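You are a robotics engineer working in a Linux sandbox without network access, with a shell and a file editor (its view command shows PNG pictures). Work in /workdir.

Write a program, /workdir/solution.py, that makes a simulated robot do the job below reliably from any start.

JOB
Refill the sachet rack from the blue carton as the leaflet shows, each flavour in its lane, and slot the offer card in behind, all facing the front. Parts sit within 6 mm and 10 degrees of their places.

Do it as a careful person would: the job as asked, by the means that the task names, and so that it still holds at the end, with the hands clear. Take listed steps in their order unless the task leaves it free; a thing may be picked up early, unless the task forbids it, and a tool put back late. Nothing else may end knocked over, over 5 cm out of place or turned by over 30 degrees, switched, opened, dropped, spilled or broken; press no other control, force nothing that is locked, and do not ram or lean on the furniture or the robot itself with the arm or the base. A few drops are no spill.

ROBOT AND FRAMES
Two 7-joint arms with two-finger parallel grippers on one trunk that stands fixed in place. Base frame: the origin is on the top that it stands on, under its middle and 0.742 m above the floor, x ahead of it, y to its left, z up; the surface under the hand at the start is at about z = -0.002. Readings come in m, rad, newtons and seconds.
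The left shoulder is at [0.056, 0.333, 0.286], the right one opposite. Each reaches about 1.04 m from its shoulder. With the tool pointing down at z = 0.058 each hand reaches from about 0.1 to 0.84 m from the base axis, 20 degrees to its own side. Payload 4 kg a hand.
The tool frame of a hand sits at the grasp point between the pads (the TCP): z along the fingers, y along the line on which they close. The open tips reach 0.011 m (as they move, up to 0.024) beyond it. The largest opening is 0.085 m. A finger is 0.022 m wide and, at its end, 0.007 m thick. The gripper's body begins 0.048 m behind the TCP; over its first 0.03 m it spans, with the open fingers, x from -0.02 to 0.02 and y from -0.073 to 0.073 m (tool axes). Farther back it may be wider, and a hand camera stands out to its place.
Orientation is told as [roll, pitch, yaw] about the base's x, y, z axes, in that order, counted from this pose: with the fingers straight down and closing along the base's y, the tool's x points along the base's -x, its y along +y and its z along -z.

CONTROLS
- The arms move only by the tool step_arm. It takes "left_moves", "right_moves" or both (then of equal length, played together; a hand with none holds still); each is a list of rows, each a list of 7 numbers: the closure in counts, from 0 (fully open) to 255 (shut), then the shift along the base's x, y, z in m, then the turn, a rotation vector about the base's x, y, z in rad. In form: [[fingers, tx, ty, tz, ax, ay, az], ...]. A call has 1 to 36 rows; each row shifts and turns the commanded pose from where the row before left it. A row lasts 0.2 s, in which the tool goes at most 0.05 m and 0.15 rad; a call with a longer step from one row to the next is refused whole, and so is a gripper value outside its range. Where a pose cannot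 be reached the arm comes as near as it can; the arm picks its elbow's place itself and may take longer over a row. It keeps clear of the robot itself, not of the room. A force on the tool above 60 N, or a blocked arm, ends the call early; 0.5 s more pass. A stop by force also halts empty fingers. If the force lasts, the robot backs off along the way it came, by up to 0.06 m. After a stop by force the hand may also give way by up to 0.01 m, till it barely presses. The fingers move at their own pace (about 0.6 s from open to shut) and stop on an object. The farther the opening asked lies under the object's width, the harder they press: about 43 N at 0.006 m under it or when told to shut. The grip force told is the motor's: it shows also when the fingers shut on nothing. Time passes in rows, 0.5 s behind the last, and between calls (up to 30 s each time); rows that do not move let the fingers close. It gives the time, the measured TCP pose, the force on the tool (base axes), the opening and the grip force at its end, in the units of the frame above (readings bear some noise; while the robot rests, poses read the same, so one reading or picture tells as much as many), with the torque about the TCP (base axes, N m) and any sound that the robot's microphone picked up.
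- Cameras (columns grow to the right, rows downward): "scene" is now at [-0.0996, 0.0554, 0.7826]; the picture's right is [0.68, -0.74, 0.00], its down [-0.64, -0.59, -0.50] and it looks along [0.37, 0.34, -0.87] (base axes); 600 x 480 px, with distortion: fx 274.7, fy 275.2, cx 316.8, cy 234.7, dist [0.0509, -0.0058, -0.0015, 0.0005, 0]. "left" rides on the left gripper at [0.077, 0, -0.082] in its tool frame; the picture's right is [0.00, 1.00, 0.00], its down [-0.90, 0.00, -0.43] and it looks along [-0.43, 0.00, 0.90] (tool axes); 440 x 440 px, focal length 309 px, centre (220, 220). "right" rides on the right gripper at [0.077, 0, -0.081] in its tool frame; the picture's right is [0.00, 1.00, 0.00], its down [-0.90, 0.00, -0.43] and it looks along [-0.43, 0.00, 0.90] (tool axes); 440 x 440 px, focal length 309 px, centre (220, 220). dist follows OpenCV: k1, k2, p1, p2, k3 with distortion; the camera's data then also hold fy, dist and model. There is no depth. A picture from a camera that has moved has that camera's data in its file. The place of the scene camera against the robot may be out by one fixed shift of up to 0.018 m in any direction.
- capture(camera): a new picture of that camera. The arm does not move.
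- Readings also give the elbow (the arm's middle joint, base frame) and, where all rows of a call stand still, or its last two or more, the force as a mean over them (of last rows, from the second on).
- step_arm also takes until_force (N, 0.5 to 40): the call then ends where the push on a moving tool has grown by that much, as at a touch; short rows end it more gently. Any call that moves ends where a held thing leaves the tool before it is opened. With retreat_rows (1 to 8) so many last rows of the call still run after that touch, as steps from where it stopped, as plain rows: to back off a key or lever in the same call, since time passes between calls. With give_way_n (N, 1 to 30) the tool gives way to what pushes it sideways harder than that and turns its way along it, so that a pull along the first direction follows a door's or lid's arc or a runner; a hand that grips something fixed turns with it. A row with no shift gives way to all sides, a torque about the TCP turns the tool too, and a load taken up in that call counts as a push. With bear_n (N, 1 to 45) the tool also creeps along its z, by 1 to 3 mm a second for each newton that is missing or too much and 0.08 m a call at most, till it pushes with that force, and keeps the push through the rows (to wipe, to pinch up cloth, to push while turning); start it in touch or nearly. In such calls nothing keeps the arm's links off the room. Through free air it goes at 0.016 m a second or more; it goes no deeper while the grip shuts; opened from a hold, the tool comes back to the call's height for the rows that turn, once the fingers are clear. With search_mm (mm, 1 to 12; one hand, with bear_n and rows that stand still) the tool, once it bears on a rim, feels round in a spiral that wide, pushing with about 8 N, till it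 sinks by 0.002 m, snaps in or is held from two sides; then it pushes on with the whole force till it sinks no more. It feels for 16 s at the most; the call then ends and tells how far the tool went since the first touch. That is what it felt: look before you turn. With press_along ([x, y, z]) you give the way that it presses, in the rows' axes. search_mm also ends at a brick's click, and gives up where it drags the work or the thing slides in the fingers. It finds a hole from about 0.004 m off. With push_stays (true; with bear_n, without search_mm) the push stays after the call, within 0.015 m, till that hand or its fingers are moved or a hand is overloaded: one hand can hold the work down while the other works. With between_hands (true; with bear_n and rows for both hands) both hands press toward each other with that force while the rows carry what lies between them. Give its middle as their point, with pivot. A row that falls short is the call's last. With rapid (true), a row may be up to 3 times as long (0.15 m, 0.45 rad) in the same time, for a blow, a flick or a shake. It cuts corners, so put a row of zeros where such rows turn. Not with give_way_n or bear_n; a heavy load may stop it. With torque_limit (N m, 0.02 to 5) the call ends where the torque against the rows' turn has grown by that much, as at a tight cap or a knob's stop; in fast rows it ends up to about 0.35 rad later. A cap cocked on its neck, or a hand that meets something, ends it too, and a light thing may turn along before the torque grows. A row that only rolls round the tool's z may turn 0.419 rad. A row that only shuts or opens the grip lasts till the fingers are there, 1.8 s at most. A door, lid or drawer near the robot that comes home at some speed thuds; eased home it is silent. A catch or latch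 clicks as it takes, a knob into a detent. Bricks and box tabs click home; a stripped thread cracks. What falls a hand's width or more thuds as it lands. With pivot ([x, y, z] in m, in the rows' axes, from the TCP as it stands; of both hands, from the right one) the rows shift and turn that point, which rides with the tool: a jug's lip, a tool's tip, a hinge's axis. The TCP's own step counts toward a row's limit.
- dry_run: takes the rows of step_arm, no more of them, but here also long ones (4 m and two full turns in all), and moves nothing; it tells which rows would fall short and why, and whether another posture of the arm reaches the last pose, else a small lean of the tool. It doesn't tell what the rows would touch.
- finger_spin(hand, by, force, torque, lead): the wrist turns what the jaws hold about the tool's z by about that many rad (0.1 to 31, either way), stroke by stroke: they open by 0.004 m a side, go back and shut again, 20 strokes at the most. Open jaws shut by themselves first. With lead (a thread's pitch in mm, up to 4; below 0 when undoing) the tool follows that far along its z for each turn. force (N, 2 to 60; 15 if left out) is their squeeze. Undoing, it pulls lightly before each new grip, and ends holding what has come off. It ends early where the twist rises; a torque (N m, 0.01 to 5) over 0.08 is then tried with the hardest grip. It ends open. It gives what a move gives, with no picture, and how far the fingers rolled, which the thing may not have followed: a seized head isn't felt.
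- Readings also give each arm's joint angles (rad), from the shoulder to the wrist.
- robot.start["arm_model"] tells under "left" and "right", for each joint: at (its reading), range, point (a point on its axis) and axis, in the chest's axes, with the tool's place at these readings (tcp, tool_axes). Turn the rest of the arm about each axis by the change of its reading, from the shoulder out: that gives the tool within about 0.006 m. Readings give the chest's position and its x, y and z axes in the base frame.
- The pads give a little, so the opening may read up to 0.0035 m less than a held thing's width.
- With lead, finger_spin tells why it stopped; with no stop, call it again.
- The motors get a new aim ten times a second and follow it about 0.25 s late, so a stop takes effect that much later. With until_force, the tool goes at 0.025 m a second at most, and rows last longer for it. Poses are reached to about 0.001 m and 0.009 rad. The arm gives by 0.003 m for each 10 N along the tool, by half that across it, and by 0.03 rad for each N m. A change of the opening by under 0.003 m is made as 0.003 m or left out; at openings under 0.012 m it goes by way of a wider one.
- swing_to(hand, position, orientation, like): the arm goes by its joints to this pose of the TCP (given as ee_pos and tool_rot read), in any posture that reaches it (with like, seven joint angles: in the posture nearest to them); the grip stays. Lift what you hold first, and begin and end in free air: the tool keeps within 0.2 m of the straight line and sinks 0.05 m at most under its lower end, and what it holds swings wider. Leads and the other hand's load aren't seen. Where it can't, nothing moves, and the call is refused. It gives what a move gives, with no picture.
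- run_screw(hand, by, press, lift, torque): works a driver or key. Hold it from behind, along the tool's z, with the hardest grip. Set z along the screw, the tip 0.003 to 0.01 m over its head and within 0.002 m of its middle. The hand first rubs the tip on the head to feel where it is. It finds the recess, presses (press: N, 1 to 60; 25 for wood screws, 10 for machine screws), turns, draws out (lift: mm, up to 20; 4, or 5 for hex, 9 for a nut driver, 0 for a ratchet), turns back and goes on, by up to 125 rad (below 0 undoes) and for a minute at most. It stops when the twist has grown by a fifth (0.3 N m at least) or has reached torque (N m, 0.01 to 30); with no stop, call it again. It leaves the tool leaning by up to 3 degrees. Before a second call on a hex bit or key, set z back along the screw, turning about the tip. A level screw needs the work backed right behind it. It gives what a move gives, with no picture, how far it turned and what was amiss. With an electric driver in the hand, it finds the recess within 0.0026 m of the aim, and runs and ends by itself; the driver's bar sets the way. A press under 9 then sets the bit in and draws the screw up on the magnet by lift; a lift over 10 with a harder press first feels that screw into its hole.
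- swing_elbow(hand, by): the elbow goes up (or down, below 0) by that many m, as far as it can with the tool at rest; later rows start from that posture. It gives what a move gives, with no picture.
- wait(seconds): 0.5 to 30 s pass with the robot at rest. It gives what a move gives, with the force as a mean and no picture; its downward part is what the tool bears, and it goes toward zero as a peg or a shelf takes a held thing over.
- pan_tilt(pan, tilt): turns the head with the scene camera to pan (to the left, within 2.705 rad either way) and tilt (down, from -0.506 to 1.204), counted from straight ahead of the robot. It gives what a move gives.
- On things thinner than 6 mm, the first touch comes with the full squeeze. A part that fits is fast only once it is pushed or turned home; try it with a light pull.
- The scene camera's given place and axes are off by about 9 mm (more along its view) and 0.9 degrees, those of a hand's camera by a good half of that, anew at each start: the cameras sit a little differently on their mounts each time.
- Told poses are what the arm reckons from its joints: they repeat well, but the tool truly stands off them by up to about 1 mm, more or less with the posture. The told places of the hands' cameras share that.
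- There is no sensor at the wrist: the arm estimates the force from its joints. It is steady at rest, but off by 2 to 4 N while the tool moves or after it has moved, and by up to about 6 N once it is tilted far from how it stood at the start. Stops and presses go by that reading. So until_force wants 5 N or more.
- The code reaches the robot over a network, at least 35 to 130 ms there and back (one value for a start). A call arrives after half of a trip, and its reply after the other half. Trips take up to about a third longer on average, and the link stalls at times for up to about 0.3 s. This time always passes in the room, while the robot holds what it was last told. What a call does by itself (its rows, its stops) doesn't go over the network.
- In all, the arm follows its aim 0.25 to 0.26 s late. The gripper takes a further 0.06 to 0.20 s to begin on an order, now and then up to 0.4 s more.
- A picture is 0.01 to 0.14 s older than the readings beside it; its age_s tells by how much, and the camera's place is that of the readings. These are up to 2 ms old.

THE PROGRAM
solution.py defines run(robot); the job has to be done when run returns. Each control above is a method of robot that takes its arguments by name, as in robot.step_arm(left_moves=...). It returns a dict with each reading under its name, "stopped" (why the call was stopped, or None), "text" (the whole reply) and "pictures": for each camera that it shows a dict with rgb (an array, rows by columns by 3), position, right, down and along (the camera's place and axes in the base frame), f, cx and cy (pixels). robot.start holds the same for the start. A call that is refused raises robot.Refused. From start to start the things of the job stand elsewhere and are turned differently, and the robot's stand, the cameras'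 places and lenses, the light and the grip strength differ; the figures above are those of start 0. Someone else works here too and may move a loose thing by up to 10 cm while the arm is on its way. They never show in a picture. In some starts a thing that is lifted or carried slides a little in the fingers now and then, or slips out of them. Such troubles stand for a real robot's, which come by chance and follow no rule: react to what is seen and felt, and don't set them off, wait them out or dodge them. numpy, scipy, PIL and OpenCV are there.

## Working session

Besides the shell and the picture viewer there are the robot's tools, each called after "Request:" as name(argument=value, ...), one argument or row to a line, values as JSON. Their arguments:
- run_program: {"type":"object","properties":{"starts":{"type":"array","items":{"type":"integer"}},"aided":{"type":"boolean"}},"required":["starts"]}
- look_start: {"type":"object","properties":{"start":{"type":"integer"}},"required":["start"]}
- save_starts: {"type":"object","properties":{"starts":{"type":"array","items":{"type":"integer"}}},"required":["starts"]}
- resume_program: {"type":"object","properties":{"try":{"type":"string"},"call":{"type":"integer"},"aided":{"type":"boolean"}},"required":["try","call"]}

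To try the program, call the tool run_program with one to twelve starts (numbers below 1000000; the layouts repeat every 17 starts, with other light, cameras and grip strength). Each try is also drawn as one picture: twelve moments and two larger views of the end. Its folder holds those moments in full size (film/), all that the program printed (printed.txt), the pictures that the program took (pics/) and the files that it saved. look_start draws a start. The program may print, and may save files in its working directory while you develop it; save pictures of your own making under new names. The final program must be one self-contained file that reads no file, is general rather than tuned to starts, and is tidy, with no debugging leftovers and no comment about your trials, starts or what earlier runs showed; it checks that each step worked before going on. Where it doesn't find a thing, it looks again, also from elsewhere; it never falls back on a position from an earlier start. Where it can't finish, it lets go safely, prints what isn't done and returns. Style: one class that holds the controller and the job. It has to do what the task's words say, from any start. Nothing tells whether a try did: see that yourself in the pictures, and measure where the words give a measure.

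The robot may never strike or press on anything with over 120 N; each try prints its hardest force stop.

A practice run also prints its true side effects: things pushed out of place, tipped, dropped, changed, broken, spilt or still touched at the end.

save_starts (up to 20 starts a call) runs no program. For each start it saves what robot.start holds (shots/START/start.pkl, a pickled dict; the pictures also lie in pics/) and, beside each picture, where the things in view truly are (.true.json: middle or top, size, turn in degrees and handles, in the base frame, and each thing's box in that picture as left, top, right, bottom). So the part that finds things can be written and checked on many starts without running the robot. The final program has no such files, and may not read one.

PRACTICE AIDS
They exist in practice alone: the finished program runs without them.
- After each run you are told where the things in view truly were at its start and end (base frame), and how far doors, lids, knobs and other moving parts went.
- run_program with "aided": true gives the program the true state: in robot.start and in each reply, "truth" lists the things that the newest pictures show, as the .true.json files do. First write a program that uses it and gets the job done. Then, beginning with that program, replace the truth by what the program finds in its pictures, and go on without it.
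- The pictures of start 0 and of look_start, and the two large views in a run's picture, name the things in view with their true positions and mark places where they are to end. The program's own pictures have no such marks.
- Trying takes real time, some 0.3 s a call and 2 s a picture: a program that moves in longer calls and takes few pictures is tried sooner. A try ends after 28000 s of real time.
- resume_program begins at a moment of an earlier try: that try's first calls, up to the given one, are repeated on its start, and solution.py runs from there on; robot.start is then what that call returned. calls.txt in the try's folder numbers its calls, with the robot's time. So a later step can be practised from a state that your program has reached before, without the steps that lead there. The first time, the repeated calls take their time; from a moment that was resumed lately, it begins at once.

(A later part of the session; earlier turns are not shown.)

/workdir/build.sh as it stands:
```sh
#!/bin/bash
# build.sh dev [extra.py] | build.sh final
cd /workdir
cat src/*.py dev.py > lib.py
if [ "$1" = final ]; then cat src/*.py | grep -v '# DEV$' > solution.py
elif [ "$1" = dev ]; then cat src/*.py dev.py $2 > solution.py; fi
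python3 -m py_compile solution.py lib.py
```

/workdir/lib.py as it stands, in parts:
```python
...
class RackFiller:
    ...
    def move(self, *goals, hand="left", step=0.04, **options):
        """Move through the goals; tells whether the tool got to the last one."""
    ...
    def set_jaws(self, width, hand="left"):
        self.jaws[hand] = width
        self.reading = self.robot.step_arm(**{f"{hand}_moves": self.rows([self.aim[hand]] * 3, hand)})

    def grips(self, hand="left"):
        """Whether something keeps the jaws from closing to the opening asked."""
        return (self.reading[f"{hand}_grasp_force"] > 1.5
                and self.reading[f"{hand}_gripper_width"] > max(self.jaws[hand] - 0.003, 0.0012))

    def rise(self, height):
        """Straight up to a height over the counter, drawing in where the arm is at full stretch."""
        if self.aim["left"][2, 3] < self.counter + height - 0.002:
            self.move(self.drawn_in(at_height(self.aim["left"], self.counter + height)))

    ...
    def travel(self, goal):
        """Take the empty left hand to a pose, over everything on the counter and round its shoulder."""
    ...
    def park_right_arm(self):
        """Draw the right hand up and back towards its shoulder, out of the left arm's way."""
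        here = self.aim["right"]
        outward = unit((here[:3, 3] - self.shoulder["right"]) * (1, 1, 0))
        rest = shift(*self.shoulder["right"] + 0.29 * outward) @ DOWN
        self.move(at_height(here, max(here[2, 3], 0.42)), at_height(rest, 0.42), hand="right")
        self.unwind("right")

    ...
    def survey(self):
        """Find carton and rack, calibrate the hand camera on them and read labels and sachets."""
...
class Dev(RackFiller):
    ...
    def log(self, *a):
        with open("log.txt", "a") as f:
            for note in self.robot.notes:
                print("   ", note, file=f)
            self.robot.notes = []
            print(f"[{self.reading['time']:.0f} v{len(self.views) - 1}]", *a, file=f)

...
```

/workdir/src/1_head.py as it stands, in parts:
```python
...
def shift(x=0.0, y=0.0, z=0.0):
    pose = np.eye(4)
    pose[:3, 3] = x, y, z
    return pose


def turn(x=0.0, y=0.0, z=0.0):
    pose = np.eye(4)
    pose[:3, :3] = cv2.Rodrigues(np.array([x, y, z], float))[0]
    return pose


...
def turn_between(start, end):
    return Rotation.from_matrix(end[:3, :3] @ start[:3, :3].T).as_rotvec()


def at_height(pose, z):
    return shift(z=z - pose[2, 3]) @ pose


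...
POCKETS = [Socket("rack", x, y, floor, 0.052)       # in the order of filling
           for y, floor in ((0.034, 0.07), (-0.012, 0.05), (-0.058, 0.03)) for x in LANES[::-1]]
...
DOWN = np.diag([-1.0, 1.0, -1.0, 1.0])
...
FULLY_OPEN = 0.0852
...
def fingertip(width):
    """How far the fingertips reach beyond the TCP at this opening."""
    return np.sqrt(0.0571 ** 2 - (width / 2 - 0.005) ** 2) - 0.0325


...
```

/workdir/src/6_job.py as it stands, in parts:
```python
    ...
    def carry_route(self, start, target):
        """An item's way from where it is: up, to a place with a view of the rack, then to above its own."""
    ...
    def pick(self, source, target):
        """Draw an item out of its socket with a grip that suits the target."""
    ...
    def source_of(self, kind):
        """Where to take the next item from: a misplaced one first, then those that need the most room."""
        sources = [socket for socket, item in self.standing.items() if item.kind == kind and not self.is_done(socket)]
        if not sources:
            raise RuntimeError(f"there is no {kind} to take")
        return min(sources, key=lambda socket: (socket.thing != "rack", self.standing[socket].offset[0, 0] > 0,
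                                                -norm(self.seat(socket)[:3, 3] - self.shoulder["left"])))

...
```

```bash
cd /workdir && cat src/3_ctrl.py src/4_look.py
```

```text
class RackFiller:
    """Drives the arms and does the job. A step that cannot be done raises RuntimeError."""

    def __init__(self, robot):
        self.robot = robot
        self.reading = robot.start
        self.aim = {hand: self.tool(hand) for hand in ("left", "right")}
        self.jaws = {"left": FULLY_OPEN, "right": FULLY_OPEN}
        self.shoulder = {}
        for hand, arm in robot.start["arm_model"].items():
            self.shoulder[hand] = np.add(robot.start["chest position"], [*arm["point"][0][:2], arm["point"][1][2]])
        self.mount = np.eye(4)      # the left camera's true place, from its told one
        self.counter = 0.0          # its height
        self.cardboard = 0.45       # the saturation of the carton's brown insert, in the left camera
        self.things = {}            # name: pose
        self.lanes = {}             # a lane's x: its flavour
        self.standing = {}          # socket: item
        self.held = None            # the item in the left hand, with its pose in the tool frame
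        self.last_known = None      # the last known pose of the item that is being moved

    # ------------------------------------------------------------ moving

    def tool(self, hand="left"):
        pose = shift(*self.reading[f"{hand}_ee_pos"])
        pose[:3, :3] = Rotation.from_euler("xyz", self.reading[f"{hand}_tool_rot"]).as_matrix()
        return pose @ DOWN

    def posture(self, pose, hand="left"):
        """Shoulder-to-wrist distance, wrist bend and wrist roll with the elbow up."""
        to_wrist = pose[:3, 3] - WRIST_TO_TCP * pose[:3, 2] - self.shoulder[hand]
        distance, line = norm(to_wrist), unit(to_wrist)
        along = min((UPPER_ARM ** 2 - FOREARM ** 2 + distance ** 2) / (2 * distance), UPPER_ARM)
        elbow = along * line + np.sqrt(UPPER_ARM ** 2 - along ** 2) * unit([0, 0, 1] - line[2] * line)
        forearm = unit(to_wrist - elbow)
        hinge = np.cross(forearm, pose[:3, 2])
        roll = np.arctan2(-hinge @ pose[:3, 0], -hinge @ pose[:3, 1])
        return distance, np.arccos(np.clip(forearm @ pose[:3, 2], -1, 1)), roll if hand == "left" else -roll

    def reach_margin(self, pose, hand="left"):
        """How far inside the arm's range a tool pose lies."""
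        distance, bend, _ = self.posture(pose, hand)
        return min(distance - REACH[0], REACH[1] - distance, 0.1 * (WRIST_BEND - bend))

    def path(self, goals, hand, step):
        """Poses through the goals, a row apart, with the wrist rolling the way it has room for."""
        poses = [self.aim[hand]]
        roll = self.reading[f"{hand}_joint angles"][6]
        for goal in goals:
            start = poses[-1]
            (tilt, spin), (end_tilt, end_spin) = tilt_and_spin(start), tilt_and_spin(goal)
            way, short = goal[:3, 3] - start[:3, 3], wrap(end_spin - spin)
            if np.allclose(start, goal, atol=1e-5):
                continue
            in_free_air = step > 0.025 and (norm(way[:2]) > 0.08 or norm(turn_between(start, goal)) > 0.2)
            options = []
            for sweep in [short] + ([short - np.copysign(2 * np.pi, short)] if in_free_air else []):
                count = int(max(norm(way) / step, (abs(sweep) + norm(end_tilt - tilt)) / ROW_TURN)) + 1
                leg = [shift(*start[:3, 3] + t * way) @ turn(*tilt + t * (end_tilt - tilt))
                       @ turn(z=spin + t * sweep) @ DOWN for t in np.arange(1, count + 1) / count]
                end_roll = np.unwrap([roll] + [self.posture(pose, hand)[2] for pose in leg])[-1]
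                options.append((max(abs(end_roll) - WRIST_ROLL, 0) + 0.04 * abs(sweep), end_roll, leg))
            _, roll, leg = min(options, key=lambda option: option[0])
            poses += leg
        return poses

    def rows(self, poses, hand):
        counts = int(round(255 * (1 - self.jaws[hand] / FULLY_OPEN)))
        return [[counts, *(b[:3, 3] - a[:3, 3]).tolist(), *turn_between(a, b).tolist()]
                for a, b in zip(poses, poses[1:])]

    def can_follow(self, *goals, hand="left"):
        poses = self.path(goals, hand, 0.04)
        stride = len(poses) // (ROWS_PER_CALL - len(goals)) + 1
        kept = [pose for i, pose in enumerate(poses)
                if i % stride == 0 or any(np.allclose(pose, goal, atol=1e-6) for goal in goals)]
        try:
            reply = self.robot.dry_run(**{f"{hand}_moves": self.rows(kept, hand)})
        except self.robot.Refused:
            return False
        return "every row is in reach" in reply["text"]

    def move(self, *goals, hand="left", step=0.04, **options):
        """Move through the goals; tells whether the tool got to the last one."""
        poses = self.path(goals, hand, step)
        poses.append(poses[-1])
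        for first in range(0, len(poses) - 1, ROWS_PER_CALL):
            part = poses[first:first + ROWS_PER_CALL + 1]
            self.reading = self.robot.step_arm(**{f"{hand}_moves": self.rows(part, hand)}, **options)
            here = self.tool(hand)
            twist = turn_between(here, part[-1])
            on_course = norm(twist) < 0.025 and "measured" not in (self.reading["stopped"] or "")
            # The wrist sticks a little, so its aim is mostly the pose asked and not the pose read.
            self.aim[hand] = here.copy()
            self.aim[hand][:3, :3] = turn(*twist * (0.75 if on_course else 0))[:3, :3] @ here[:3, :3]
            if self.reading["stopped"] or not on_course or norm((here - part[-1])[:3, 3]) > 0.006:
                self.log("short", np.round(part[-1][:3, 3] - here[:3, 3], 3), np.round(twist, 2), self.reading[f"{hand}_joint angles"], "" if self.reading["stopped"] else [t for t in self.reading["text"].splitlines() if not t.startswith(("left", "right", "time", "chest", "head", "truth"))])  # DEV
                return False
        return True

    def set_jaws(self, width, hand="left"):
        self.jaws[hand] = width
        self.reading = self.robot.step_arm(**{f"{hand}_moves": self.rows([self.aim[hand]] * 3, hand)})

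    def grips(self, hand="left"):
        """Whether something keeps the jaws from closing to the opening asked."""
        return (self.reading[f"{hand}_grasp_force"] > 1.5
                and self.reading[f"{hand}_gripper_width"] > max(self.jaws[hand] - 0.003, 0.0012))

    def rise(self, height):
        """Straight up to a height over the counter, drawing in where the arm is at full stretch."""
        if self.aim["left"][2, 3] < self.counter + height - 0.002:
            self.move(self.drawn_in(at_height(self.aim["left"], self.counter + height)))

    def drawn_in(self, pose):
        inward = unit((self.shoulder["left"] - pose[:3, 3]) * (1, 1, 0))
        for _ in range(30):
            distance, bend, _ = self.posture(pose)
            if distance < (REACH[1] if bend < WRIST_BEND else 0.62):
                break
            pose = shift(*0.01 * inward) @ pose
        return pose

    def travel(self, goal):
        """Take the empty left hand to a pose, over everything on the counter and round its shoulder."""
        level = self.counter + (0.32 if CARD_PLACE in self.standing else 0.25)
        start, end = (self.drawn_in(at_height(pose, max(pose[2, 3], level))) for pose in (self.aim["left"], goal))
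        offset, way = (start[:3, 3] - self.shoulder["left"])[:2], (end - start)[:2, 3]
        nearest = offset + np.clip(-offset @ way / (way @ way + 1e-9), 0, 1) * way
        if norm(nearest) < 0.12:
            start = [start, shift(*0.2 * unit(nearest) - offset) @ start]
        self.move(*np.reshape(start, (-1, 4, 4)), end, goal)
        if self.unwind():
            self.move(goal)

    def unwind(self, hand="left"):
        """The elbow drifts sideways till a joint is at its stop: bring it back up, with the tool in place."""
        joints, pose = self.reading[f"{hand}_joint angles"], self.aim[hand]
        if abs(joints[2]) < ELBOW_DRIFT:
            return False
        x, y, _ = pose[:3, 3] - WRIST_TO_TCP * pose[:3, 2] - self.shoulder[hand]
        bearing = float(np.arctan2(-y if hand == "left" else y, x))
        with suppress(self.robot.Refused):
            self.reading = self.robot.swing_to(
                hand=hand, position=pose[:3, 3].tolist(),
                orientation=Rotation.from_matrix((pose @ DOWN)[:3, :3]).as_euler("xyz").tolist(),
                like=[bearing, 0.4, 0.0, joints[3], 0.0, abs(joints[5]), joints[6]])
        self.log("unwind", hand, joints, self.reading[f"{hand}_joint angles"])  # DEV
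        return True

    def park_right_arm(self):
        """Draw the right hand up and back towards its shoulder, out of the left arm's way."""
        here = self.aim["right"]
        outward = unit((here[:3, 3] - self.shoulder["right"]) * (1, 1, 0))
        rest = shift(*self.shoulder["right"] + 0.29 * outward) @ DOWN
        self.move(at_height(here, max(here[2, 3], 0.42)), at_height(rest, 0.42), hand="right")
        self.unwind("right")

    # ------------------------------------------------------------ looking

    def look(self, camera="left"):
        picture = self.robot.capture(camera=camera)["pictures"][camera]
        told = shift(*picture["position"])
        told[:3, :3] = np.column_stack([picture[axis] for axis in ("right", "down", "along")])
        hand = []
        if camera == "left":
            hand = [(self.tool(), grown(part, 0.004)) for part in gripper_boxes(self.reading["left_gripper_width"])]
            if self.held:
                hand.append((self.tool() @ self.held.offset, grown(shape(self.held.kind), 0.003)))
        return SimpleNamespace(
            rgb=balanced(picture["rgb"]), told=told, camera=told @ self.mount if camera == "left" else told,
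            focal=np.array([picture["f"], picture.get("fy", picture["f"])]), hand=hand,
            centre=np.array([picture["cx"], picture["cy"]]) - 0.5, dist=picture.get("dist", (0, 0)))

    def look_from(self, thing, place, spin=0.0, roll=0.0, pitch=0.0):
        """A picture with the TCP at a place in a thing's frame, swung about the thing into reach."""
        pose = thing @ shift(*place) @ turn(x=roll) @ turn(y=pitch) @ turn(z=spin) @ DOWN
        pivot = shift(*apply(thing, [0, 0, 0.1]))
        inward = np.cross(unit((pivot[:3, 3] - self.shoulder["left"]) * (1, 1, 0)), [0, 0, 1])
        for _ in range(20):
            distance, bend, _ = self.posture(pose)
            if distance < REACH[1] - 0.01 and bend < WRIST_BEND - 0.05:
                break
            pose = pivot @ turn(*0.03 * inward) @ inv(pivot) @ pose
        self.travel(pose)
        return self.look()

    def seat(self, socket):
        """The pose of an item that stands properly in a socket."""
        corners = CARD if socket in sockets_for("card") else SACHET
        return self.things[socket.thing] @ shift(socket.x, socket.y, socket.floor + corners[1, 2])

    def pose_in(self, socket):
        return self.seat(socket) @ self.standing[socket].offset

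    def count(self, kind):
        return sum(item.kind == kind for item in self.standing.values())

    def solids(self, but=None):
        """Pose and box of all that is known to stand on the counter, but one thing or one socket's item."""
        return ([(pose, solid) for name, pose in self.things.items() if name != but for solid in MODELS[name].solids]
                + [(self.pose_in(socket), shape(item.kind)) for socket, item in self.standing.items() if socket != but])

    def cover(self, name, pose):
        """What may hide the outline of a thing at this pose, including what may stand in it."""
        known, self.things = self.things, {**self.things, name: pose}
        solids = self.solids(but=name)
        if name == "carton" and not self.standing:
            solids += [(self.seat(slot), SACHET) for slot in SLOTS]
        if name == "holder":
            solids.append((self.seat(CARD_REST), grown(CARD, 0.003)))
        self.things = known
        return solids

    def snap(self, view, name, guess):
        """A rough pose laid on one picture's edges, with the share of its outline found there."""
        model, pose = MODELS[name], guess
        mask = looks_like(view.rgb, name) if name == "holder" else covered(view.rgb)
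        for reach, swing, rise in ((0.03, 0.16, [0]), (0.009, 0.04, span(0.016, 5))):
            offsets = grid(span(reach, 11), span(reach, 11), rise, [0], [0], span(swing, 9 if len(rise) == 1 else 5))
            pose = best_offset(view, model, pose, self.cover(name, pose), mask, offsets)
        others = self.cover(name, pose)
        pose = fit_pose([view], model, pose, others, (0.01, 0.01, 0.01, 0.004, 0.004, 0.05), (3, 2))
        found = support(view, model, pose, others)
        level = shift(*pose[:3, 3]) @ turn(z=np.arctan2(pose[1, 0], pose[0, 0]))
        return level, found.share if found.weaker_count > 3 else 0.0

    def spot(self, view, name):
        """Search a picture for a thing and note its pose if it is there."""
        guesses = likely_poses(view, name, self.counter, self.shoulder["left"])
        guesses = [guess @ facing for guess in guesses for facing in FACINGS]
        if name != "rack" or self.standing:
            guesses = [guess for guess in guesses if guess[:3, 0] @ self.things["rack"][:3, 0] > 0]
        pose, share = max((self.snap(view, name, guess) for guess in guesses),
                          key=lambda found: found[1], default=(None, 0.0))
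        self.log("spot", name, round(share, 2), self.check(name, pose) if share else "")  # DEV
        if share > 0.62:
            self.things[name] = at_height(pose, self.counter)
        return share > 0.62

    def search_views(self, likely):
        """Pictures from over the likely poses, from the head, then from a fan round the shoulder."""
        for pose in likely:
            yield self.look_from(pose, OVERVIEW)
        yield self.look("scene")
        for radius, bearing in product((0.42, 0.27), np.radians([20, -10, 50, -40, 80, -65])):
            place = self.shoulder["left"] + radius * np.array([np.cos(bearing), np.sin(bearing), 0])
            self.travel(at_height(shift(*place), 0.42) @ turn(z=bearing + np.pi) @ turn(y=0.35) @ DOWN)
            yield self.look()

    def find(self, name, *likely):
        """Find a thing and make sure of it in a second picture from above, which it returns."""
        for view in self.search_views(likely):
            if self.spot(view, name):
                first = self.things[name]
                view = self.look_from(first, OVERVIEW)
                if self.spot(view, name) and norm((self.things[name] - first)[:3, 3]) < 0.1:
                    return view
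        raise RuntimeError(f"the {name} is nowhere to be seen")

    def carton_views(self):
        return [self.look_from(self.things["carton"], *vantage) for vantage in (
            ((0.04, 0.17, 0.26), 0, -0.45, 0.2), ((0, 0.1, 0.27), 0, -0.3),
            ((0, -0.1, 0.27), 0, 0.3), ((0.04, -0.17, 0.26), 0, 0.45, 0.2))]

    def survey(self):
        """Find carton and rack, calibrate the hand camera on them and read labels and sachets."""
        for _ in range(3):
            overviews = [self.find("rack"), self.find("carton", self.things["rack"] @ shift(x=-0.25))]
            of_carton = self.carton_views()
            of_rack = [self.look_from(self.things["rack"], *vantage) for vantage in (
                ((-0.06, -0.12, 0.27), np.pi / 2, 0.3), ((-0.14, -0.03, 0.28),), ((-0.02, 0, 0.25),),
                ((-0.06, 0.07, 0.29), -np.pi / 2, -0.2), ((0.02, 0, 0.27), -2.8))]
            if (self.calibrate(overviews + of_carton + of_rack)
                    and self.read_lanes(of_rack[0]) and self.read_stock(of_carton)):
                return
        raise RuntimeError("the carton and the rack cannot be made out")

    def calibrate(self, views):
        """Solve for the camera's mounting, the counter's height and the poses of rack and carton."""
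        names = ("rack", "carton")
        snapped = [(name, view, *self.snap(view, name, self.things[name])) for name, view in product(names, views)]
        shots = [(name, view) for name, view, _, share in snapped if share > 0.6]
        starts = [pose for _, _, pose, share in snapped if share > 0.6]
        scale = np.r_[[0.006] * 3, [0.012] * 3, 0.01, [0.02, 0.02, 0.05] * 2]

        def unpack(amount):
            values = amount * scale
            return nudge(values[:6]), {name: self.things[name] @ shift(x, y, values[6]) @ turn(z=yaw)
                                       for name, (x, y, yaw) in zip(names, values[7:].reshape(2, 3))}

        def residuals(amount):
            mount, poses = unpack(amount)
            return np.concatenate([amount] + [misfit(view, matches, poses[name], view.told @ mount)[matches.found]
                                              for (name, view), matches in zip(shots, matched)])

        solution = np.zeros(len(scale))
        for reach, tolerance in ((3, 1.0), (3, 0.5), (2, 0.3)):
            matched = [match_edges(view, MODELS[name], pose, self.cover(name, pose), reach)
                       for (name, view), pose in zip(shots, starts)]
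            solution = least_squares(residuals, solution, loss="soft_l1", f_scale=tolerance, max_nfev=30).x
            mount, poses = unpack(solution)
            starts = [poses[name] for name, _ in shots]
            for view in views:
                view.camera = view.told @ mount
        agreeing = [name for name, view in shots
                    if support(view, MODELS[name], poses[name], self.cover(name, poses[name])).share > 0.55]
        self.log("calibrated", np.round(solution[:7], 1), len(shots), [agreeing.count(n) for n in names], self.check("rack", poses["rack"]), self.check("carton", poses["carton"]))  # DEV
        if min(agreeing.count(name) for name in names) < 5 or abs(solution[:6]).max() > 4:
            return False
        self.mount, self.counter = mount, poses["rack"][2, 3]
        self.things.update(poses)
        return True

    def read_lanes(self, view):
        """The lanes' flavours, from the labels on the rack's front."""
        labels = [sample(view.rgb, project(view, apply(
            self.things["rack"], grid(x + span(0.033, 12), [STEPS[0][0]], [0.008, 0.015, 0.022])))) for x in LANES]
        shares = {order: [has_flavour(label, flavour).mean() for label, flavour in zip(labels, order)]
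                  for order in permutations(HUES, len(LANES))}
        order = max(shares, key=lambda order: sum(shares[order]))
        self.log("lanes", order, np.round(shares[order], 2))  # DEV
        self.lanes = dict(zip(LANES, order))
        return min(shares[order]) > 0.25

    def read_stock(self, views):
        """Note what stands in the carton; tells whether it is enough for the rack."""
        self.standing = {}
        for slot in SLOTS:
            others = [(self.seat(other), box(0.04, 0.005, 0.063)) for other in SLOTS if other != slot]
            faces = [face_colours(views, self.seat(slot) @ facing, others) for facing in FACINGS]
            if not all(faces):
                continue
            back, front = sorted(faces, key=print_contrast)
            flavour = max(HUES, key=lambda flavour: flavour_share(back, flavour))
            self.log("sachet", flavour, round(flavour_share(back, flavour), 2), round(flavour_share(front, flavour), 2), round(print_contrast(front) / print_contrast(back), 2), self.check_loose(self.seat(slot)))  # DEV
            if flavour_share(back, flavour) > 0.5 and flavour_share(front, flavour) > 0.15:
                self.standing[slot] = Item(flavour, np.eye(4) if front is faces[0] else HALF_TURN)
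        insert = apply(self.things["carton"], grid([-0.06, -0.03, 0.03, 0.06], span(0.08, 5), [0.055]))
        self.cardboard = np.median(hsv(np.vstack([sample(view.rgb, project(view, insert))[
            in_sight(view, insert, self.solids(but="carton"))] for view in views]))[1])
        return all(self.count(flavour) >= len(POCKETS) // len(LANES) for flavour in self.lanes.values())

    def views_round(self, pose):
        """Three pictures from above a pose, high enough to clear the card if it stands there."""
        return [self.look_from(pose, *vantage) for vantage in (
            ((0, 0.09, 0.3), -1.0), ((0, 0.04, 0.3), 0, -0.15), ((0, -0.015, 0.3),))]

    def refine(self, name, views):
        rough = self.things[name]
        self.things[name] = fit_pose(views, MODELS[name], rough, self.cover(name, rough), (0.005, 0.005, 0, 0, 0, 0.03))
        self.log("located", name, self.check(name, self.things[name]))  # DEV

    def locate(self, name, likely):
        """Find a thing and measure its pose with the calibrated camera; returns the pictures used."""
        self.find(name, likely)
        views = self.views_round(self.things[name])
        self.refine(name, views)
        return views

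    def still_there(self, name, view):
        """Whether a picture shows a thing's outline where it was."""
        model, others = MODELS[name], self.cover(name, self.things[name])
        pose = fit_pose([view], model, self.things[name], others, (0.003, 0.003, 0, 0, 0, 0.001), (5, 3, 2))
        found = support(view, model, pose, others)
        self.log("track" if found.weaker_share > 0.35 else "EVENT track", name, round(found.share, 2), round(found.weaker_share, 2), np.round(apply(inv(self.things[name]), pose[:3, 3]) * 1e3, 1), self.check(name, pose))  # DEV
        return found.weaker_share > 0.35 and norm((pose - self.things[name])[:3, 3]) < 0.007

    def follow_rack(self):
        """Find the rack anew, from high up since there is an item in the hand."""
        self.rise(0.44)
        for has_moved in (False, True, True):
            views = [self.look_from(self.things["rack"], (x, 0.015, 0.44)) for x in (-0.02, 0.14)]
            if has_moved:
                self.refine("rack", views)
            if self.still_there("rack", views[0]):
                return
            if not any(self.spot(view, "rack") for view in views):
                self.spot(self.look("scene"), "rack")
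        raise RuntimeError("the rack is nowhere to be seen")

    def read_card(self, socket, views):
        """Note how the card stands in a socket and which way it faces, if the pictures show it there."""
        self.standing.pop(socket, None)
        model, others = MODELS["card"], self.solids()
        foot = shift(z=CARD[0, 2])
        fits = [fit_pose(views, model, self.seat(socket) @ foot @ turn(x=lean) @ inv(foot), others,
                         (0.003, 0.001, 0.001, 0.01, 0.003, 0.01), reaches)
                for lean, reaches in product(span(0.045, 7), ((6, 3, 2), (2, 2)))]
        pose, share = max(((pose, np.mean([support(view, model, pose, others).share for view in views]))
                           for pose in fits), key=lambda fit: fit[1])
        rear = face_colours(views, pose @ HALF_TURN, others, CARD)
        self.log("card", self.check_loose(pose), [round(support(v, model, pose, others).share, 2) for v in views], np.round(np.mean(hsv(visible(*rear)), axis=1), 2) if rear else "", np.round(apply(inv(self.seat(socket)), pose[:3, 3]) * 1e3, 1))  # DEV
        if rear and share > 0.5:
            printed = hsv(visible(*rear))[1].mean() > 0.4
            self.standing[socket] = Item("card", inv(self.seat(socket)) @ (pose @ HALF_TURN if printed else pose))

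    def find_card(self):
        for _ in range(2):
            likely = self.things.get("holder", self.things["rack"] @ shift(x=0.25))
            self.read_card(CARD_REST, self.locate("holder", likely))
            if CARD_REST in self.standing:
                return
        raise RuntimeError("the card is not in its holder")

    def sachet_stands(self, socket, flavour, check_print):
        """Whether a sachet of this flavour is seen to stand in a socket; if asked, the right way round."""
        thing, seat = self.things[socket.thing], self.seat(socket)
        spin = np.pi if self.aim["left"][:3, 0] @ thing[:3, 0] > 0 else 0.0
        views = [self.look_from(thing, (socket.x, socket.y + 0.08, 0.28), spin, -0.3)]
        back = face_colours(views, seat @ HALF_TURN, self.solids(but=socket))
        self.log("placed", self.check_loose(self.seat(socket)), round(flavour_share(back, flavour), 2) if back else "", round(print_contrast(back), 2) if back else "")  # DEV
        stands = bool(back) and flavour_share(back, flavour) > 0.5
        if stands and check_print:
            views.append(self.look_from(thing, (socket.x - 0.03, socket.y - 0.1, 0.28), 0.0, 0.35))
            return np.allclose(self.right_way_round(views, seat), seat)
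        return stands
```

```bash
cd /workdir && cat dev.py x_drop.py x_flat.py ev.py summ.py ed.py
```

```text
# ================================================================ DEV wrapper (practice only)
import pickle, time, traceback
np.set_printoptions(legacy="1.25", suppress=True)


class Spy:
    def __init__(self, robot):
        self._r = robot
        self.start = robot.start
        self.Refused = robot.Refused
        self.truth = list(robot.start.get("truth") or [])
        self.known = {}
        self.notes = []
        self._note(robot.start)

    def _note(self, reply):
        if reply.get("truth") is not None:
            self.truth = reply["truth"]
            for t in self.truth:
                o = self.known.get(t["name"])
                if o and not t["name"].endswith(("sachet", "offer card")) and "yaw" in t and (
                        norm(np.subtract(o["centre"], t["centre"])) > .002 or abs(o["yaw"] - t["yaw"]) > 1):
                    self.notes.append(f"EVENT moved {t['name']} {o['centre']} {o['yaw']} -> {t['centre']} {t['yaw']}")
                self.known[t["name"]] = t

    def __getattr__(self, name):
        f = getattr(self._r, name)

        def call(**k):
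            reply = f(**k)
            self._note(reply)
            if name != "dry_run" and reply.get("stopped"):
                self.notes.append(f"STOP {reply['stopped'][:110]} F {reply.get('left_force')}")
            if "sound" in reply.get("text", "") or "heard" in reply.get("text", ""):
                self.notes.append("SOUND " + " | ".join(l for l in reply["text"].splitlines() if "sound" in l or "heard" in l)[:150])
            return reply
        return call


TRUE_NAMES = {"rack": "sachet rack", "carton": "blue refill carton", "holder": "card holder", "card": "offer card"}


class Dev(RackFiller):
    def __init__(self, robot):
        self.views = []
        super().__init__(Spy(robot))

    def log(self, *a):
        with open("log.txt", "a") as f:
            for note in self.robot.notes:
                print("   ", note, file=f)
            self.robot.notes = []
            print(f"[{self.reading['time']:.0f} v{len(self.views) - 1}]", *a, file=f)

    def check(self, name, pose):
        t = self.robot.known.get(TRUE_NAMES[name])
        if not t:
            return ""
        c = np.array(t["centre"])
        if name != "card":
            c[2] = t["foot_top_z"][0]
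        e = np.degrees(wrap(2 * (np.arctan2(pose[1, 0], pose[0, 0]) - np.radians(t["yaw"]))) / 2)
        return f"err {np.round(-apply(inv(pose), c) * 1e3, 1)} yaw {e:.2f}"

    def check_loose(self, pose):
        T = [t for t in self.robot.truth if t["name"].endswith(("sachet", "offer card"))]
        if not T:
            return ""
        t = min(T, key=lambda t: norm(t["centre"] - pose[:3, 3]))
        e = np.degrees(wrap(np.radians(t["yaw"]) - np.arctan2(pose[1, 0], pose[0, 0])))
        return f"{t['name'][:4]} true-est {np.round(apply(inv(pose), t['centre']) * 1e3, 1)} yaw {e:.1f} tilt {t['tilt']}/{np.degrees(np.arccos(np.clip(pose[2, 2], -1, 1))):.0f}"

    def check_held(self):
        return self.check_loose(self.tool() @ self.held.offset) if self.held else ""

    def look(self, *a, **k):
        view = super().look(*a, **k)
        self.views.append(dict(vars(view), rgb=view.rgb.astype(np.float16), truth=self.robot.truth, tool=self.tool(),
                               width=self.reading["left_gripper_width"],
                               state=pickle.loads(pickle.dumps({k: ({tuple(a): tuple(b) for a, b in v.items()} if k == "standing" else tuple(v) if k == "held" and v else v) for k, v in vars(self).items() if k not in ("robot", "views", "reading") and not callable(v)}))))
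        return view


def run(robot):
    dev = Dev(robot)
    try:
        EXPERIMENT(dev) if "EXPERIMENT" in globals() else dev.run()
    except Exception:
        dev.log("TRACE", *[l.strip() for l in traceback.format_exc().splitlines() if "^" not in l and "~" not in l][-7:])
    dev.log("END cpu", round(time.process_time(), 1))
    with open("views.pkl", "wb") as f:
        pickle.dump(dev.views, f)


import builtins
def print(*a, **k):
    if "file" in k or not str(a[0] if a else "").startswith(("Not done", "Giving up")):
        builtins.print(*a, **k)


def with_drops(dev, count=3, among=9, card=False):
    """Practice only: lets go of the held thing at a random moment of some carries."""
    rng = np.random.default_rng(int(abs(np.sum(dev.robot.start["pictures"]["scene"]["rgb"], dtype=np.int64))) % 99991)
    plan = {9} if card else {int(rng.integers(3)) * 3 + lane for lane in rng.permutation(3)[:count]}
    state = dict(n=-1, held=None)
    real = dev.move

    def move(*goals, **k):
        carrying = dev.held is not None and k.get("step") == 0.03
        if carrying and dev.held is not state["held"]:
            state["held"] = dev.held
            state["n"] = state["target"]
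            state["leg"] = int(rng.random() < 0.35)
        if carrying and state["n"] in plan:
            state["leg"] -= 1
            if state["leg"] < 0:
                plan.discard(state["n"])
                rows = dev.rows(dev.path(goals, "left", 0.03), "left")
                shut = rows[0][0]
                rows = rows[:int(rng.integers(min(3, len(rows)), len(rows) + 1))]
                for row in rows[-3:]:
                    row[0] = 180
                rows += [[180, 0, 0, 0, 0, 0, 0]] * 2 + [[shut, 0, 0, 0, 0, 0, 0]] * 3
                for i in range(0, len(rows), 36):
                    dev.reading = dev.robot.step_arm(left_moves=rows[i:i + 36])
                dev.aim["left"] = dev.tool()
                return False
        return real(*goals, **k)
    fill = dev.fill

    def fill_(target):
        state["target"] = (POCKETS + [CARD_PLACE]).index(target)
        return fill(target)
    dev.fill = fill_
    dev.move = move


def EXPERIMENT(dev):
    with_drops(dev)
    dev.run()


def EXPERIMENT(dev):
    rng = np.random.default_rng(int(abs(np.sum(dev.robot.start["pictures"]["scene"]["rgb"], dtype=np.int64))) % 99991)
    deliver, todo = dev.deliver, {POCKETS[0]: (-0.02, 0.127, np.pi / 2), POCKETS[1]: (-0.02, -0.127, np.pi / 2)}
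    def deliver_(t):
        if t in todo and dev.held:
            x, y, yaw = todo.pop(t)
            grip = inv(dev.held.offset)
            lifted = dev.carry_route(dev.aim["left"] @ dev.held.offset, t)[0]
            spot = dev.things["rack"] @ shift(x, y, 0.006) @ turn(z=yaw) @ turn(x=-0.4) @ shift(z=0.0615)
            dev.move(lifted @ grip, at_height(spot, lifted[2, 3]) @ grip)
            dev.move(spot @ grip, step=0.02)
            dev.set_jaws(FULLY_OPEN)
            dev.held = None; dev.last_known = spot
            dev.rise(0.3)
            return False
        return deliver(t)
    dev.deliver = deliver_
    dev.park_right_arm(); dev.survey()
    for t in POCKETS[:2]:
        dev.fill(t)
import sys,glob,re
for d in sorted(glob.glob(f'runs/{sys.argv[1]}_start*'),key=lambda d:int(d.split('start')[1])):
    L=[re.sub(' +',' ',l).replace('[ ','[').replace('EVENT ','!') for l in open(d+'/log.txt').read().splitlines()]
    print('==',d[5:],L[-1],'placed',sum(' placed ' in l for l in L)); ev=False
    for i,l in enumerate(L):
        if '!lost' in l or '!no pinch' in l: ev=True
        if '!passed' in l or '!retaken' in l: continue
        if '!stray' in l:
            if '!faces' not in L[i+1] and float(re.search(r' (-?\d\.\d+) \[',l).group(1))>.05: continue
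            l=l[:l.index(']',15)+1]
        if '!' in l or any(k in l for k in ('TRACE','limit','SAY','leant',' over ')) or re.search(r'lower (?!0 0 )',l) or (ev and ' above ' in l) or ('short' in l and l.endswith(']')) or ('pinch' in l and ' 0.0' in l and re.search(r't 0\.0[67]',l)): print(' ',l[:170])
        if ' placed ' in l: ev=False
import sys,glob,re
for d in sorted(glob.glob(f'runs/{sys.argv[1]}_start*'),key=lambda d:int(d.split('start')[1])):
    L=open(d+'/log.txt').read().splitlines()
    cal=[l for l in L if 'calibrated' in l]
    placed=[l for l in L if ' placed ' in l]
    num=lambda l:[float(x) for x in re.search(r'true-est \[(.*?)\]',l).group(1).split()]
    slides=[round(num(l)[2]) for l in L if ' above ' in l and 'true-est' in l and abs(num(l)[2])>3.5]
    print('==',d[5:],L[-1][:12],'placed',len(placed),'worst',max([max(map(abs,num(l))) for l in placed if 'true-est' in l],default=0),'slides',slides,re.sub(' +',' ',' '.join(re.findall(r'err (\[.*?\])',cal[-1]))) if cal else '', 'cal',len(cal))
    for l in L:
        if any(k in l for k in ('EVENT','TRACE','SOUND','limit','SAY')) or re.search(r'lower (?!0 0 )',l) or ('short' in l and l.endswith('[]') and len(sys.argv)>2): print('   ',re.sub(' +',' ',l)[:260])
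def sub(p,*pairs):
    s=open(p).read()
    for a,b in pairs:
        if isinstance(a,tuple):
            i=s.index(a[0]); j=s.index(a[1],i) if a[1] else len(s); s=s[:i]+b+s[j:]
        else:
            assert a in s,(p,a); s=s.replace(a,b)
    open(p,'w').write(s)
```

```bash
cd /workdir && grep -n -E "EVENT|pinch|taken|STOP|SAY" runs/029_start5/log.txt | sed 's/  */ /g' | cut -c1-190 | tail -50
```

```text
120:[524 v75] EVENT faces [-0.24 0. 0.01 0.29] lime true-est [-0.5 0.3 -1. ] yaw -1.1 tilt 90/89
121:[524 v75] EVENT plan 0.0852 tilt [14. 75.] [ 0. 0.005 -0.026]
122:[554 v75] pinch left 0.0653 5.1 [ 0. -0. 0.]
123:[554 v75] taken lime true-est [-0.3 -0.2 -2. ] yaw -1.1 tilt 90/89
124: STOP stopped in row 2 (left hand): the held thing left the tool; the commanded pose is now the measured one F [-0.4, -0.3, -0.1]
126:[559 v75] EVENT lost [-0.28 0.132 0.35 ]
129:[572 v80] EVENT stray lime 0.55 [-0.28 0.127 0.01 ] lime true-est [ 0.4 -0.5 -0.6] yaw 178.4 tilt 90/88
131:[590 v85] EVENT stray lime 0.54 [-0.28 0.129 0.008] lime true-est [ 0.3 -2.1 -1.4] yaw 179.4 tilt 90/90
132:[590 v85] EVENT faces [-0.26 -0.01 0.02 0.27] lime true-est [-0.3 -2.1 1.4] yaw -0.6 tilt 90/90
133:[590 v85] EVENT plan 0.0852 tilt [15. 75.] [ 0. 0.005 -0.026]
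134:[621 v85] EVENT no pinch left 0.0677 0.0 [-0. -0. 0.002]
137:[640 v90] EVENT stray lime 0.54 [-0.279 0.126 0.009] lime true-est [-0.4 0.9 -1.5] yaw 179.9 tilt 90/88
139:[658 v95] EVENT stray lime 0.54 [-0.28 0.127 0.01 ] lime true-est [ 0.5 0.3 -1.3] yaw 179.3 tilt 90/89
140:[658 v95] EVENT faces [-0.23 -0.01 0.02 0.26] lime true-est [-0.5 -0.3 -1.3] yaw -0.7 tilt 90/89
141:[658 v95] EVENT plan 0.0852 tilt [14. 75.] [ 0. 0.005 -0.026]
142:[690 v95] pinch left 0.066 2.8 [0.003 0.002 0.006]
143:[690 v95] taken lime true-est [ 8.3 1.6 -69.7] yaw -0.7 tilt 94/89
144:[696 v95] EVENT lost [-0.279 0.132 0.349]
147:[708 v100] EVENT stray lime 0.37 [-0.302 0.19 0.008] lime true-est [-1.2 1.3 2.4] yaw 0.6 tilt 90/88
149:[727 v105] EVENT stray lime 0.37 [-0.302 0.191 0.01 ] lime true-est [-0.9 -0. 1.7] yaw 0.2 tilt 90/90
150:[727 v105] EVENT faces [-0.24 0. 0. 0.29] lime true-est [-0.9 0. -1.7] yaw 0.2 tilt 90/90
151:[727 v105] EVENT plan 0.0852 tilt [15. 75.] [0. 0.005 0.024]
152:[760 v105] EVENT no pinch left 0.0597 14.2 [0.001 0. 0.001]
155:[778 v110] EVENT stray lime 0.37 [-0.297 0.191 0.008] lime true-est [0.6 1.7 1.5] yaw -0.6 tilt 90/89
157:[795 v115] EVENT stray lime 0.37 [-0.298 0.19 0.009] lime true-est [0.1 0.3 2.1] yaw 0.1 tilt 90/89
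158:[795 v115] EVENT faces [-0.23 0. 0. 0.28] lime true-est [ 0.1 -0.3 -2.1] yaw 0.1 tilt 90/91
159:[795 v115] EVENT plan 0.0852 tilt [16. 75.] [0. 0.005 0.024]
160:[826 v115] pinch left 0.0647 5.7 [ 0.001 -0. 0. ]
161:[826 v115] taken lime true-est [ 0. 0.1 -6.7] yaw 1.0 tilt 90/90
162: STOP stopped in row 3 (left hand): the held thing left the tool; the commanded pose is now the measured one F [1.1, -0.8, 0.5]
164:[831 v115] EVENT lost [-0.289 0.144 0.35 ]
167:[844 v120] EVENT stray lime 0.37 [-0.298 0.196 0.008] lime true-est [ 1.1 -1.9 -1.1] yaw 179.9 tilt 90/88
169:[862 v125] EVENT stray lime 0.37 [-0.298 0.196 0.008] lime true-est [ 1.1 -2.3 -1.2] yaw 179.4 tilt 90/89
170:[862 v125] EVENT faces [-0.26 0. 0. 0.3 ] lime true-est [-1.1 -2.3 1.2] yaw -0.6 tilt 90/91
171:[862 v125] EVENT plan 0.0852 tilt [16. 75.] [0. 0.005 0.024]
172:[891 v125] pinch left 0.0624 21.0 [0. 0. 0.002]
173:[891 v125] taken lime true-est [-0.4 0.1 -0.9] yaw -0.6 tilt 90/91
174: STOP stopped in row 2 (left hand): the held thing left the tool; the commanded pose is now the measured one F [-0.1, 0.6, -1.6]
176: STOP stopped in row 5 (left hand): the held thing left the tool; the commanded pose is now the measured one F [0.4, 0.8, 0.2]
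178:[893 v125] EVENT lost [-0.291 0.161 0.124]
181:[906 v130] EVENT stray lime 0.37 [-0.306 0.187 0.008] lime true-est [-0.3 -2.3 0.8] yaw 1.4 tilt 90/93
183:[924 v135] EVENT stray lime 0.37 [-0.306 0.184 0.008] lime true-est [0.1 1.4 1.7] yaw -0.1 tilt 90/88
184:[924 v135] EVENT faces [-0.23 0. 0.01 0.28] lime true-est [ 0.1 -1.4 -1.7] yaw -0.1 tilt 90/92
185:[924 v135] EVENT plan 0.0852 tilt [17. 75.] [0. 0.005 0.024]
186:[954 v135] pinch left 0.0634 23.0 [ 0.001 -0. 0.002]
187:[954 v135] taken lime true-est [-0. 1.4 -3.6] yaw -0.2 tilt 90/92
188: STOP stopped in row 3 (left hand): the held thing left the tool; the commanded pose is now the measured one F [0.8, -0.3, -0.1]
190: STOP stopped in row 3 (left hand): the held thing left the tool; the commanded pose is now the measured one F [0.3, 1.1, 0.7]
192:[956 v135] EVENT lost [-0.305 0.149 0.08 ]
193:[956 v135] SAY the left sachet of the back row does not stay in its place
```

```bash
cd /workdir && for f in runs/0*/log.txt; do grep -A4 -E "EVENT plan 0.085" $f | sed 's/  */ /g' | cut -c1-150 | sed "s|^|${f:5:11} |" | grep -E "plan|pinch|lost|helping|blocked|taken"; done | tail -70
```

```text
027_start1/ [180 v43] EVENT plan 0.0852 tilt [ 5. 90.] [ 0. 0.005 -0.025]
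027_start1/ [213 v43] pinch left 0.066 6.2 [0.001 0. 0.004]
027_start1/ [213 v43] taken sea true-est [0.8 0.3 0.7] yaw -0.9 tilt 90/91
027_start1/ [251 v53] EVENT plan 0.0852 tilt [ 5. 90.] [ 0. 0.005 -0.025]
027_start1/ [284 v53] pinch left 0.0664 6.0 [-0. 0.001 0.002]
027_start1/ [284 v53] taken sea true-est [-0.7 0.9 1. ] yaw -0.6 tilt 90/90
027_start1/ [290 v53] EVENT helping [-0.027 0. 0.024] [90. 87.] 0.009
027_start1/ [368 v63] EVENT plan 0.0852 tilt [ 2. 90.] [ 0. 0.005 -0.025]
027_start1/ [401 v63] pinch left 0.0664 5.7 [0.001 0. 0.002]
027_start1/ [401 v63] taken sea true-est [-0.9 1.5 2. ] yaw 0.3 tilt 90/89
027_start1/ [486 v73] EVENT plan 0.0852 tilt [ 2. 90.] [0. 0.005 0.025]
027_start1/ [518 v73] pinch left 0.066 5.3 [-0. 0.001 0.001]
027_start1/ [518 v73] taken sea true-est [-0.7 -0.1 1.2] yaw -0.4 tilt 90/88
027_start7/ [153 v33] EVENT plan 0.0852 tilt [ 3. 90.] [0. 0.005 0.025]
027_start7/ [186 v33] pinch left 0.0652 5.0 [ 0. -0. 0.]
027_start7/ [186 v33] taken sea true-est [ 0.9 -0.9 -3.2] yaw 0.4 tilt 90/91
028_start1/ [153 v33] EVENT plan 0.0852 tilt [15. 75.] [ 0. 0.005 -0.026]
028_start1/ [187 v33] pinch left 0.0664 5.6 [ 0. -0. 0.002]
028_start1/ [187 v33] taken sea true-est [ 0.2 1.7 -1. ] yaw 0.0 tilt 90/90
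028_start1/ [401 v57] EVENT plan 0.0852 tilt [17. 75.] [ 0. 0.005 -0.026]
028_start1/ [435 v57] pinch left 0.0664 4.7 [-0.001 0. 0.002]
028_start1/ [435 v57] taken corn true-est [-0.7 0.1 -0.5] yaw -0.2 tilt 90/92
028_start1/ [441 v57] EVENT helping [-0.013 0. -0.025] [103. 150.] 0.013
028_start1/ [531 v67] EVENT plan 0.0852 tilt [17. 75.] [ 0. -0.005 -0.026]
028_start1/ [566 v67] pinch left 0.0664 5.9 [0.001 0. 0.002]
028_start1/ [566 v67] taken corn true-est [ 0.4 -0.8 -0.5] yaw -0.7 tilt 90/92
028_start7/ [163 v33] EVENT plan 0.0852 tilt [15. 75.] [0. 0.005 0.024]
028_start7/ [194 v33] pinch left 0.066 5.3 [0. 0.001 0.002]
028_start7/ [194 v33] taken sea true-est [-0.7 1.1 -2.7] yaw -0.7 tilt 90/90
028_start7/ [200 v33] EVENT helping [-0.012 0. -0.024] [90. 90.] 0.018
028_start7/ [514 v67] EVENT plan 0.0852 tilt [30. 60.] [ 0. 0.002 -0.026]
028_start7/ [549 v67] pinch left 0.0656 4.6 [0. 0. 0.002]
028_start7/ [549 v67] taken corn true-est [ 0.3 -0.6 -0.5] yaw 0.4 tilt 90/90
028_start7/ [555 v67] EVENT helping [ 0.013 0. -0.025] [116. 150.] 0.012
029_start2/ [271 v41] EVENT plan 0.0852 tilt [19. 75.] [0. 0.002 0.024]
029_start2/ [302 v41] pinch left 0.0659 4.7 [0.001 0. 0.002]
029_start2/ [302 v41] taken lime true-est [-1.8 2.3 -3.5] yaw -1.9 tilt 90/94
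029_start2/ [308 v41] EVENT helping [ 0.012 0. -0.024] [90. 90.] 0.018
029_start5/ [100 v23] EVENT plan 0.0852 tilt [ 4. 90.] [0. 0.005 0.025]
029_start5/ [131 v23] EVENT no pinch left 0.0644 0.8 [0. 0. 0.001]
029_start5/ [176 v33] EVENT plan 0.0852 tilt [ 1. 90.] [0. 0.005 0.025]
029_start5/ [206 v33] pinch left 0.066 11.3 [0.001 0. 0. ]
029_start5/ [206 v33] taken sea true-est [-1.4 -2.7 -1.4] yaw -1.0 tilt 90/89
029_start5/ [252 v43] EVENT plan 0.0852 tilt [ 14. 105.] [0. 0.005 0.026]
029_start5/ [282 v43] pinch left 0.0653 6.0 [0.001 0. 0.002]
029_start5/ [282 v43] taken sea true-est [ 0.5 -0.5 -2.1] yaw -0.1 tilt 90/91
029_start5/ [333 v58] EVENT plan 0.0852 tilt [ 4. 90.] [ 0. 0.005 -0.025]
029_start5/ [363 v58] pinch left 0.0657 5.6 [0.001 0. 0.002]
029_start5/ [363 v58] taken sea true-est [-0.3 0.7 6. ] yaw 0.1 tilt 90/86
029_start5/ [369 v58] EVENT helping [-0.014 0. 0. ] [90. 60.] 0.004
029_start5/ [524 v75] EVENT plan 0.0852 tilt [14. 75.] [ 0. 0.005 -0.026]
029_start5/ [554 v75] pinch left 0.0653 5.1 [ 0. -0. 0.]
029_start5/ [554 v75] taken lime true-est [-0.3 -0.2 -2. ] yaw -1.1 tilt 90/89
029_start5/ [590 v85] EVENT plan 0.0852 tilt [15. 75.] [ 0. 0.005 -0.026]
029_start5/ [621 v85] EVENT no pinch left 0.0677 0.0 [-0. -0. 0.002]
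029_start5/ [658 v95] EVENT plan 0.0852 tilt [14. 75.] [ 0. 0.005 -0.026]
029_start5/ [690 v95] pinch left 0.066 2.8 [0.003 0.002 0.006]
029_start5/ [690 v95] taken lime true-est [ 8.3 1.6 -69.7] yaw -0.7 tilt 94/89
029_start5/ [696 v95] EVENT lost [-0.279 0.132 0.349]
029_start5/ [727 v105] EVENT plan 0.0852 tilt [15. 75.] [0. 0.005 0.024]
029_start5/ [760 v105] EVENT no pinch left 0.0597 14.2 [0.001 0. 0.001]
029_start5/ [795 v115] EVENT plan 0.0852 tilt [16. 75.] [0. 0.005 0.024]
029_start5/ [826 v115] pinch left 0.0647 5.7 [ 0.001 -0. 0. ]
029_start5/ [826 v115] taken lime true-est [ 0. 0.1 -6.7] yaw 1.0 tilt 90/90
029_start5/ [862 v125] EVENT plan 0.0852 tilt [16. 75.] [0. 0.005 0.024]
029_start5/ [891 v125] pinch left 0.0624 21.0 [0. 0. 0.002]
029_start5/ [891 v125] taken lime true-est [-0.4 0.1 -0.9] yaw -0.6 tilt 90/91
029_start5/ [924 v135] EVENT plan 0.0852 tilt [17. 75.] [0. 0.005 0.024]
029_start5/ [954 v135] pinch left 0.0634 23.0 [ 0.001 -0. 0.002]
029_start5/ [954 v135] taken lime true-est [-0. 1.4 -3.6] yaw -0.2 tilt 90/92
```

```bash
cd /workdir; cat runs/029_start5/printed.txt | tail -8 | cut -c1-300; grep -h " pinch left 0.01" runs/029_start*/log.txt | awk '{print $5,$6}' | sort | uniq | awk 'NR%4==0' | tr '\n' ';'
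```

```text
0.0123 8.9;0.0125 16.6;0.0127 11.3;0.0129 11.2;0.0129 12.7;0.0129 13.7;0.0129 14.4;0.0129 9.7;0.0131 9.3;0.0131 9.9;
```

```bash
cd /workdir && cat > x_edge.py <<'EOF'


def EXPERIMENT(dev):
    dev.park_right_arm(); dev.survey()
    t = POCKETS[2]
    dev.pick(dev.source_of("lime"), t)
    grip = inv(dev.held.offset)
    lifted = dev.carry_route(dev.aim["left"] @ dev.held.offset, t)[0]
    spot = dev.things["rack"] @ shift(-0.25, 0.16, 0.006) @ turn(z=np.pi / 2) @ turn(x=-0.4) @ shift(z=0.0615)
    dev.move(lifted @ grip, at_height(spot, lifted[2, 3]) @ grip)
    dev.move(spot @ grip, step=0.02)
    dev.set_jaws(FULLY_OPEN)
    dev.held = None
    dev.rise(0.2)
    where = spot[:3, 3].copy(); where[2] = 0
    def truth():
        T = [t for t in dev.robot.truth if t["name"].endswith("sachet")]
        return min(T, key=lambda t: norm(t["centre"] - where))
    dev.travel(shift(*where[:2], 0.15) @ DOWN @ turn(z=0))
    first = True
    for closing, depth, lean, off in [(0.052, .006, 0, .025), (.064, .005, 0, .025), (.064, .002, 0, .025), (.058, .002, 0, .025), (.07, .002, 0, .025), (.064, .002, .26, .025), (.058, .002, .26, .025), (.07, .002, .26, .025),
                                      (.064, .002, -.26, .025), (.058, .002, -.26, .025), (.064, 0, 0, .025), (.07, .005, 0, .025), (.058, .005, 0, .025), (.064, .005, 0, 0), (.064, .002, 0, 0), (.064, .002, 0, .012)]:
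        T = truth(); where = np.array(T["centre"])
        yaw = np.radians(T["yaw"]) + np.pi / 2
        frames = [shift(*where) @ turn(z=yaw + k * np.pi) for k in (0, 1)]
        frame = min(frames, key=lambda f: norm(turn_between(dev.aim["left"], f @ DOWN)))
        tool = frame @ shift(off) @ turn(y=lean) @ DOWN @ shift(z=depth - fingertip(0.066))
        dev.jaws["left"] = FULLY_OPEN
        dev.move(shift(z=0.06) @ tool)
        dev.move(tool, step=0.01, until_force=7)
        res = []
        for w in (np.arange(0.079, closing - 1e-4, -0.003) if first else [closing]):
            dev.set_jaws(w)
            res.append((round(w, 3), dev.reading["left_gripper_width"], dev.reading["left_grasp_force"], round((dev.tool() - tool)[2, 3], 4), round(dev.reading["left_force"][2], 1)))
        first = False
        dev.move(shift(z=0.15) @ tool, step=0.01)
        T2 = truth()
        dev.log("EDGE", closing, depth, lean, off, "z", round(where[2] - dev.counter, 4), T["tilt"], res, "->", dev.reading["left_gripper_width"], dev.reading["left_grasp_force"], round(T2["centre"][2] - where[2], 3), T2["tilt"])
        if dev.grips():
            dev.move(shift(z=0.005) @ tool, step=0.01, until_force=7)
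        dev.set_jaws(FULLY_OPEN)
        dev.move(shift(z=0.13) @ tool)
EOF
./build.sh dev x_edge.py
```

```text
(no output)
```

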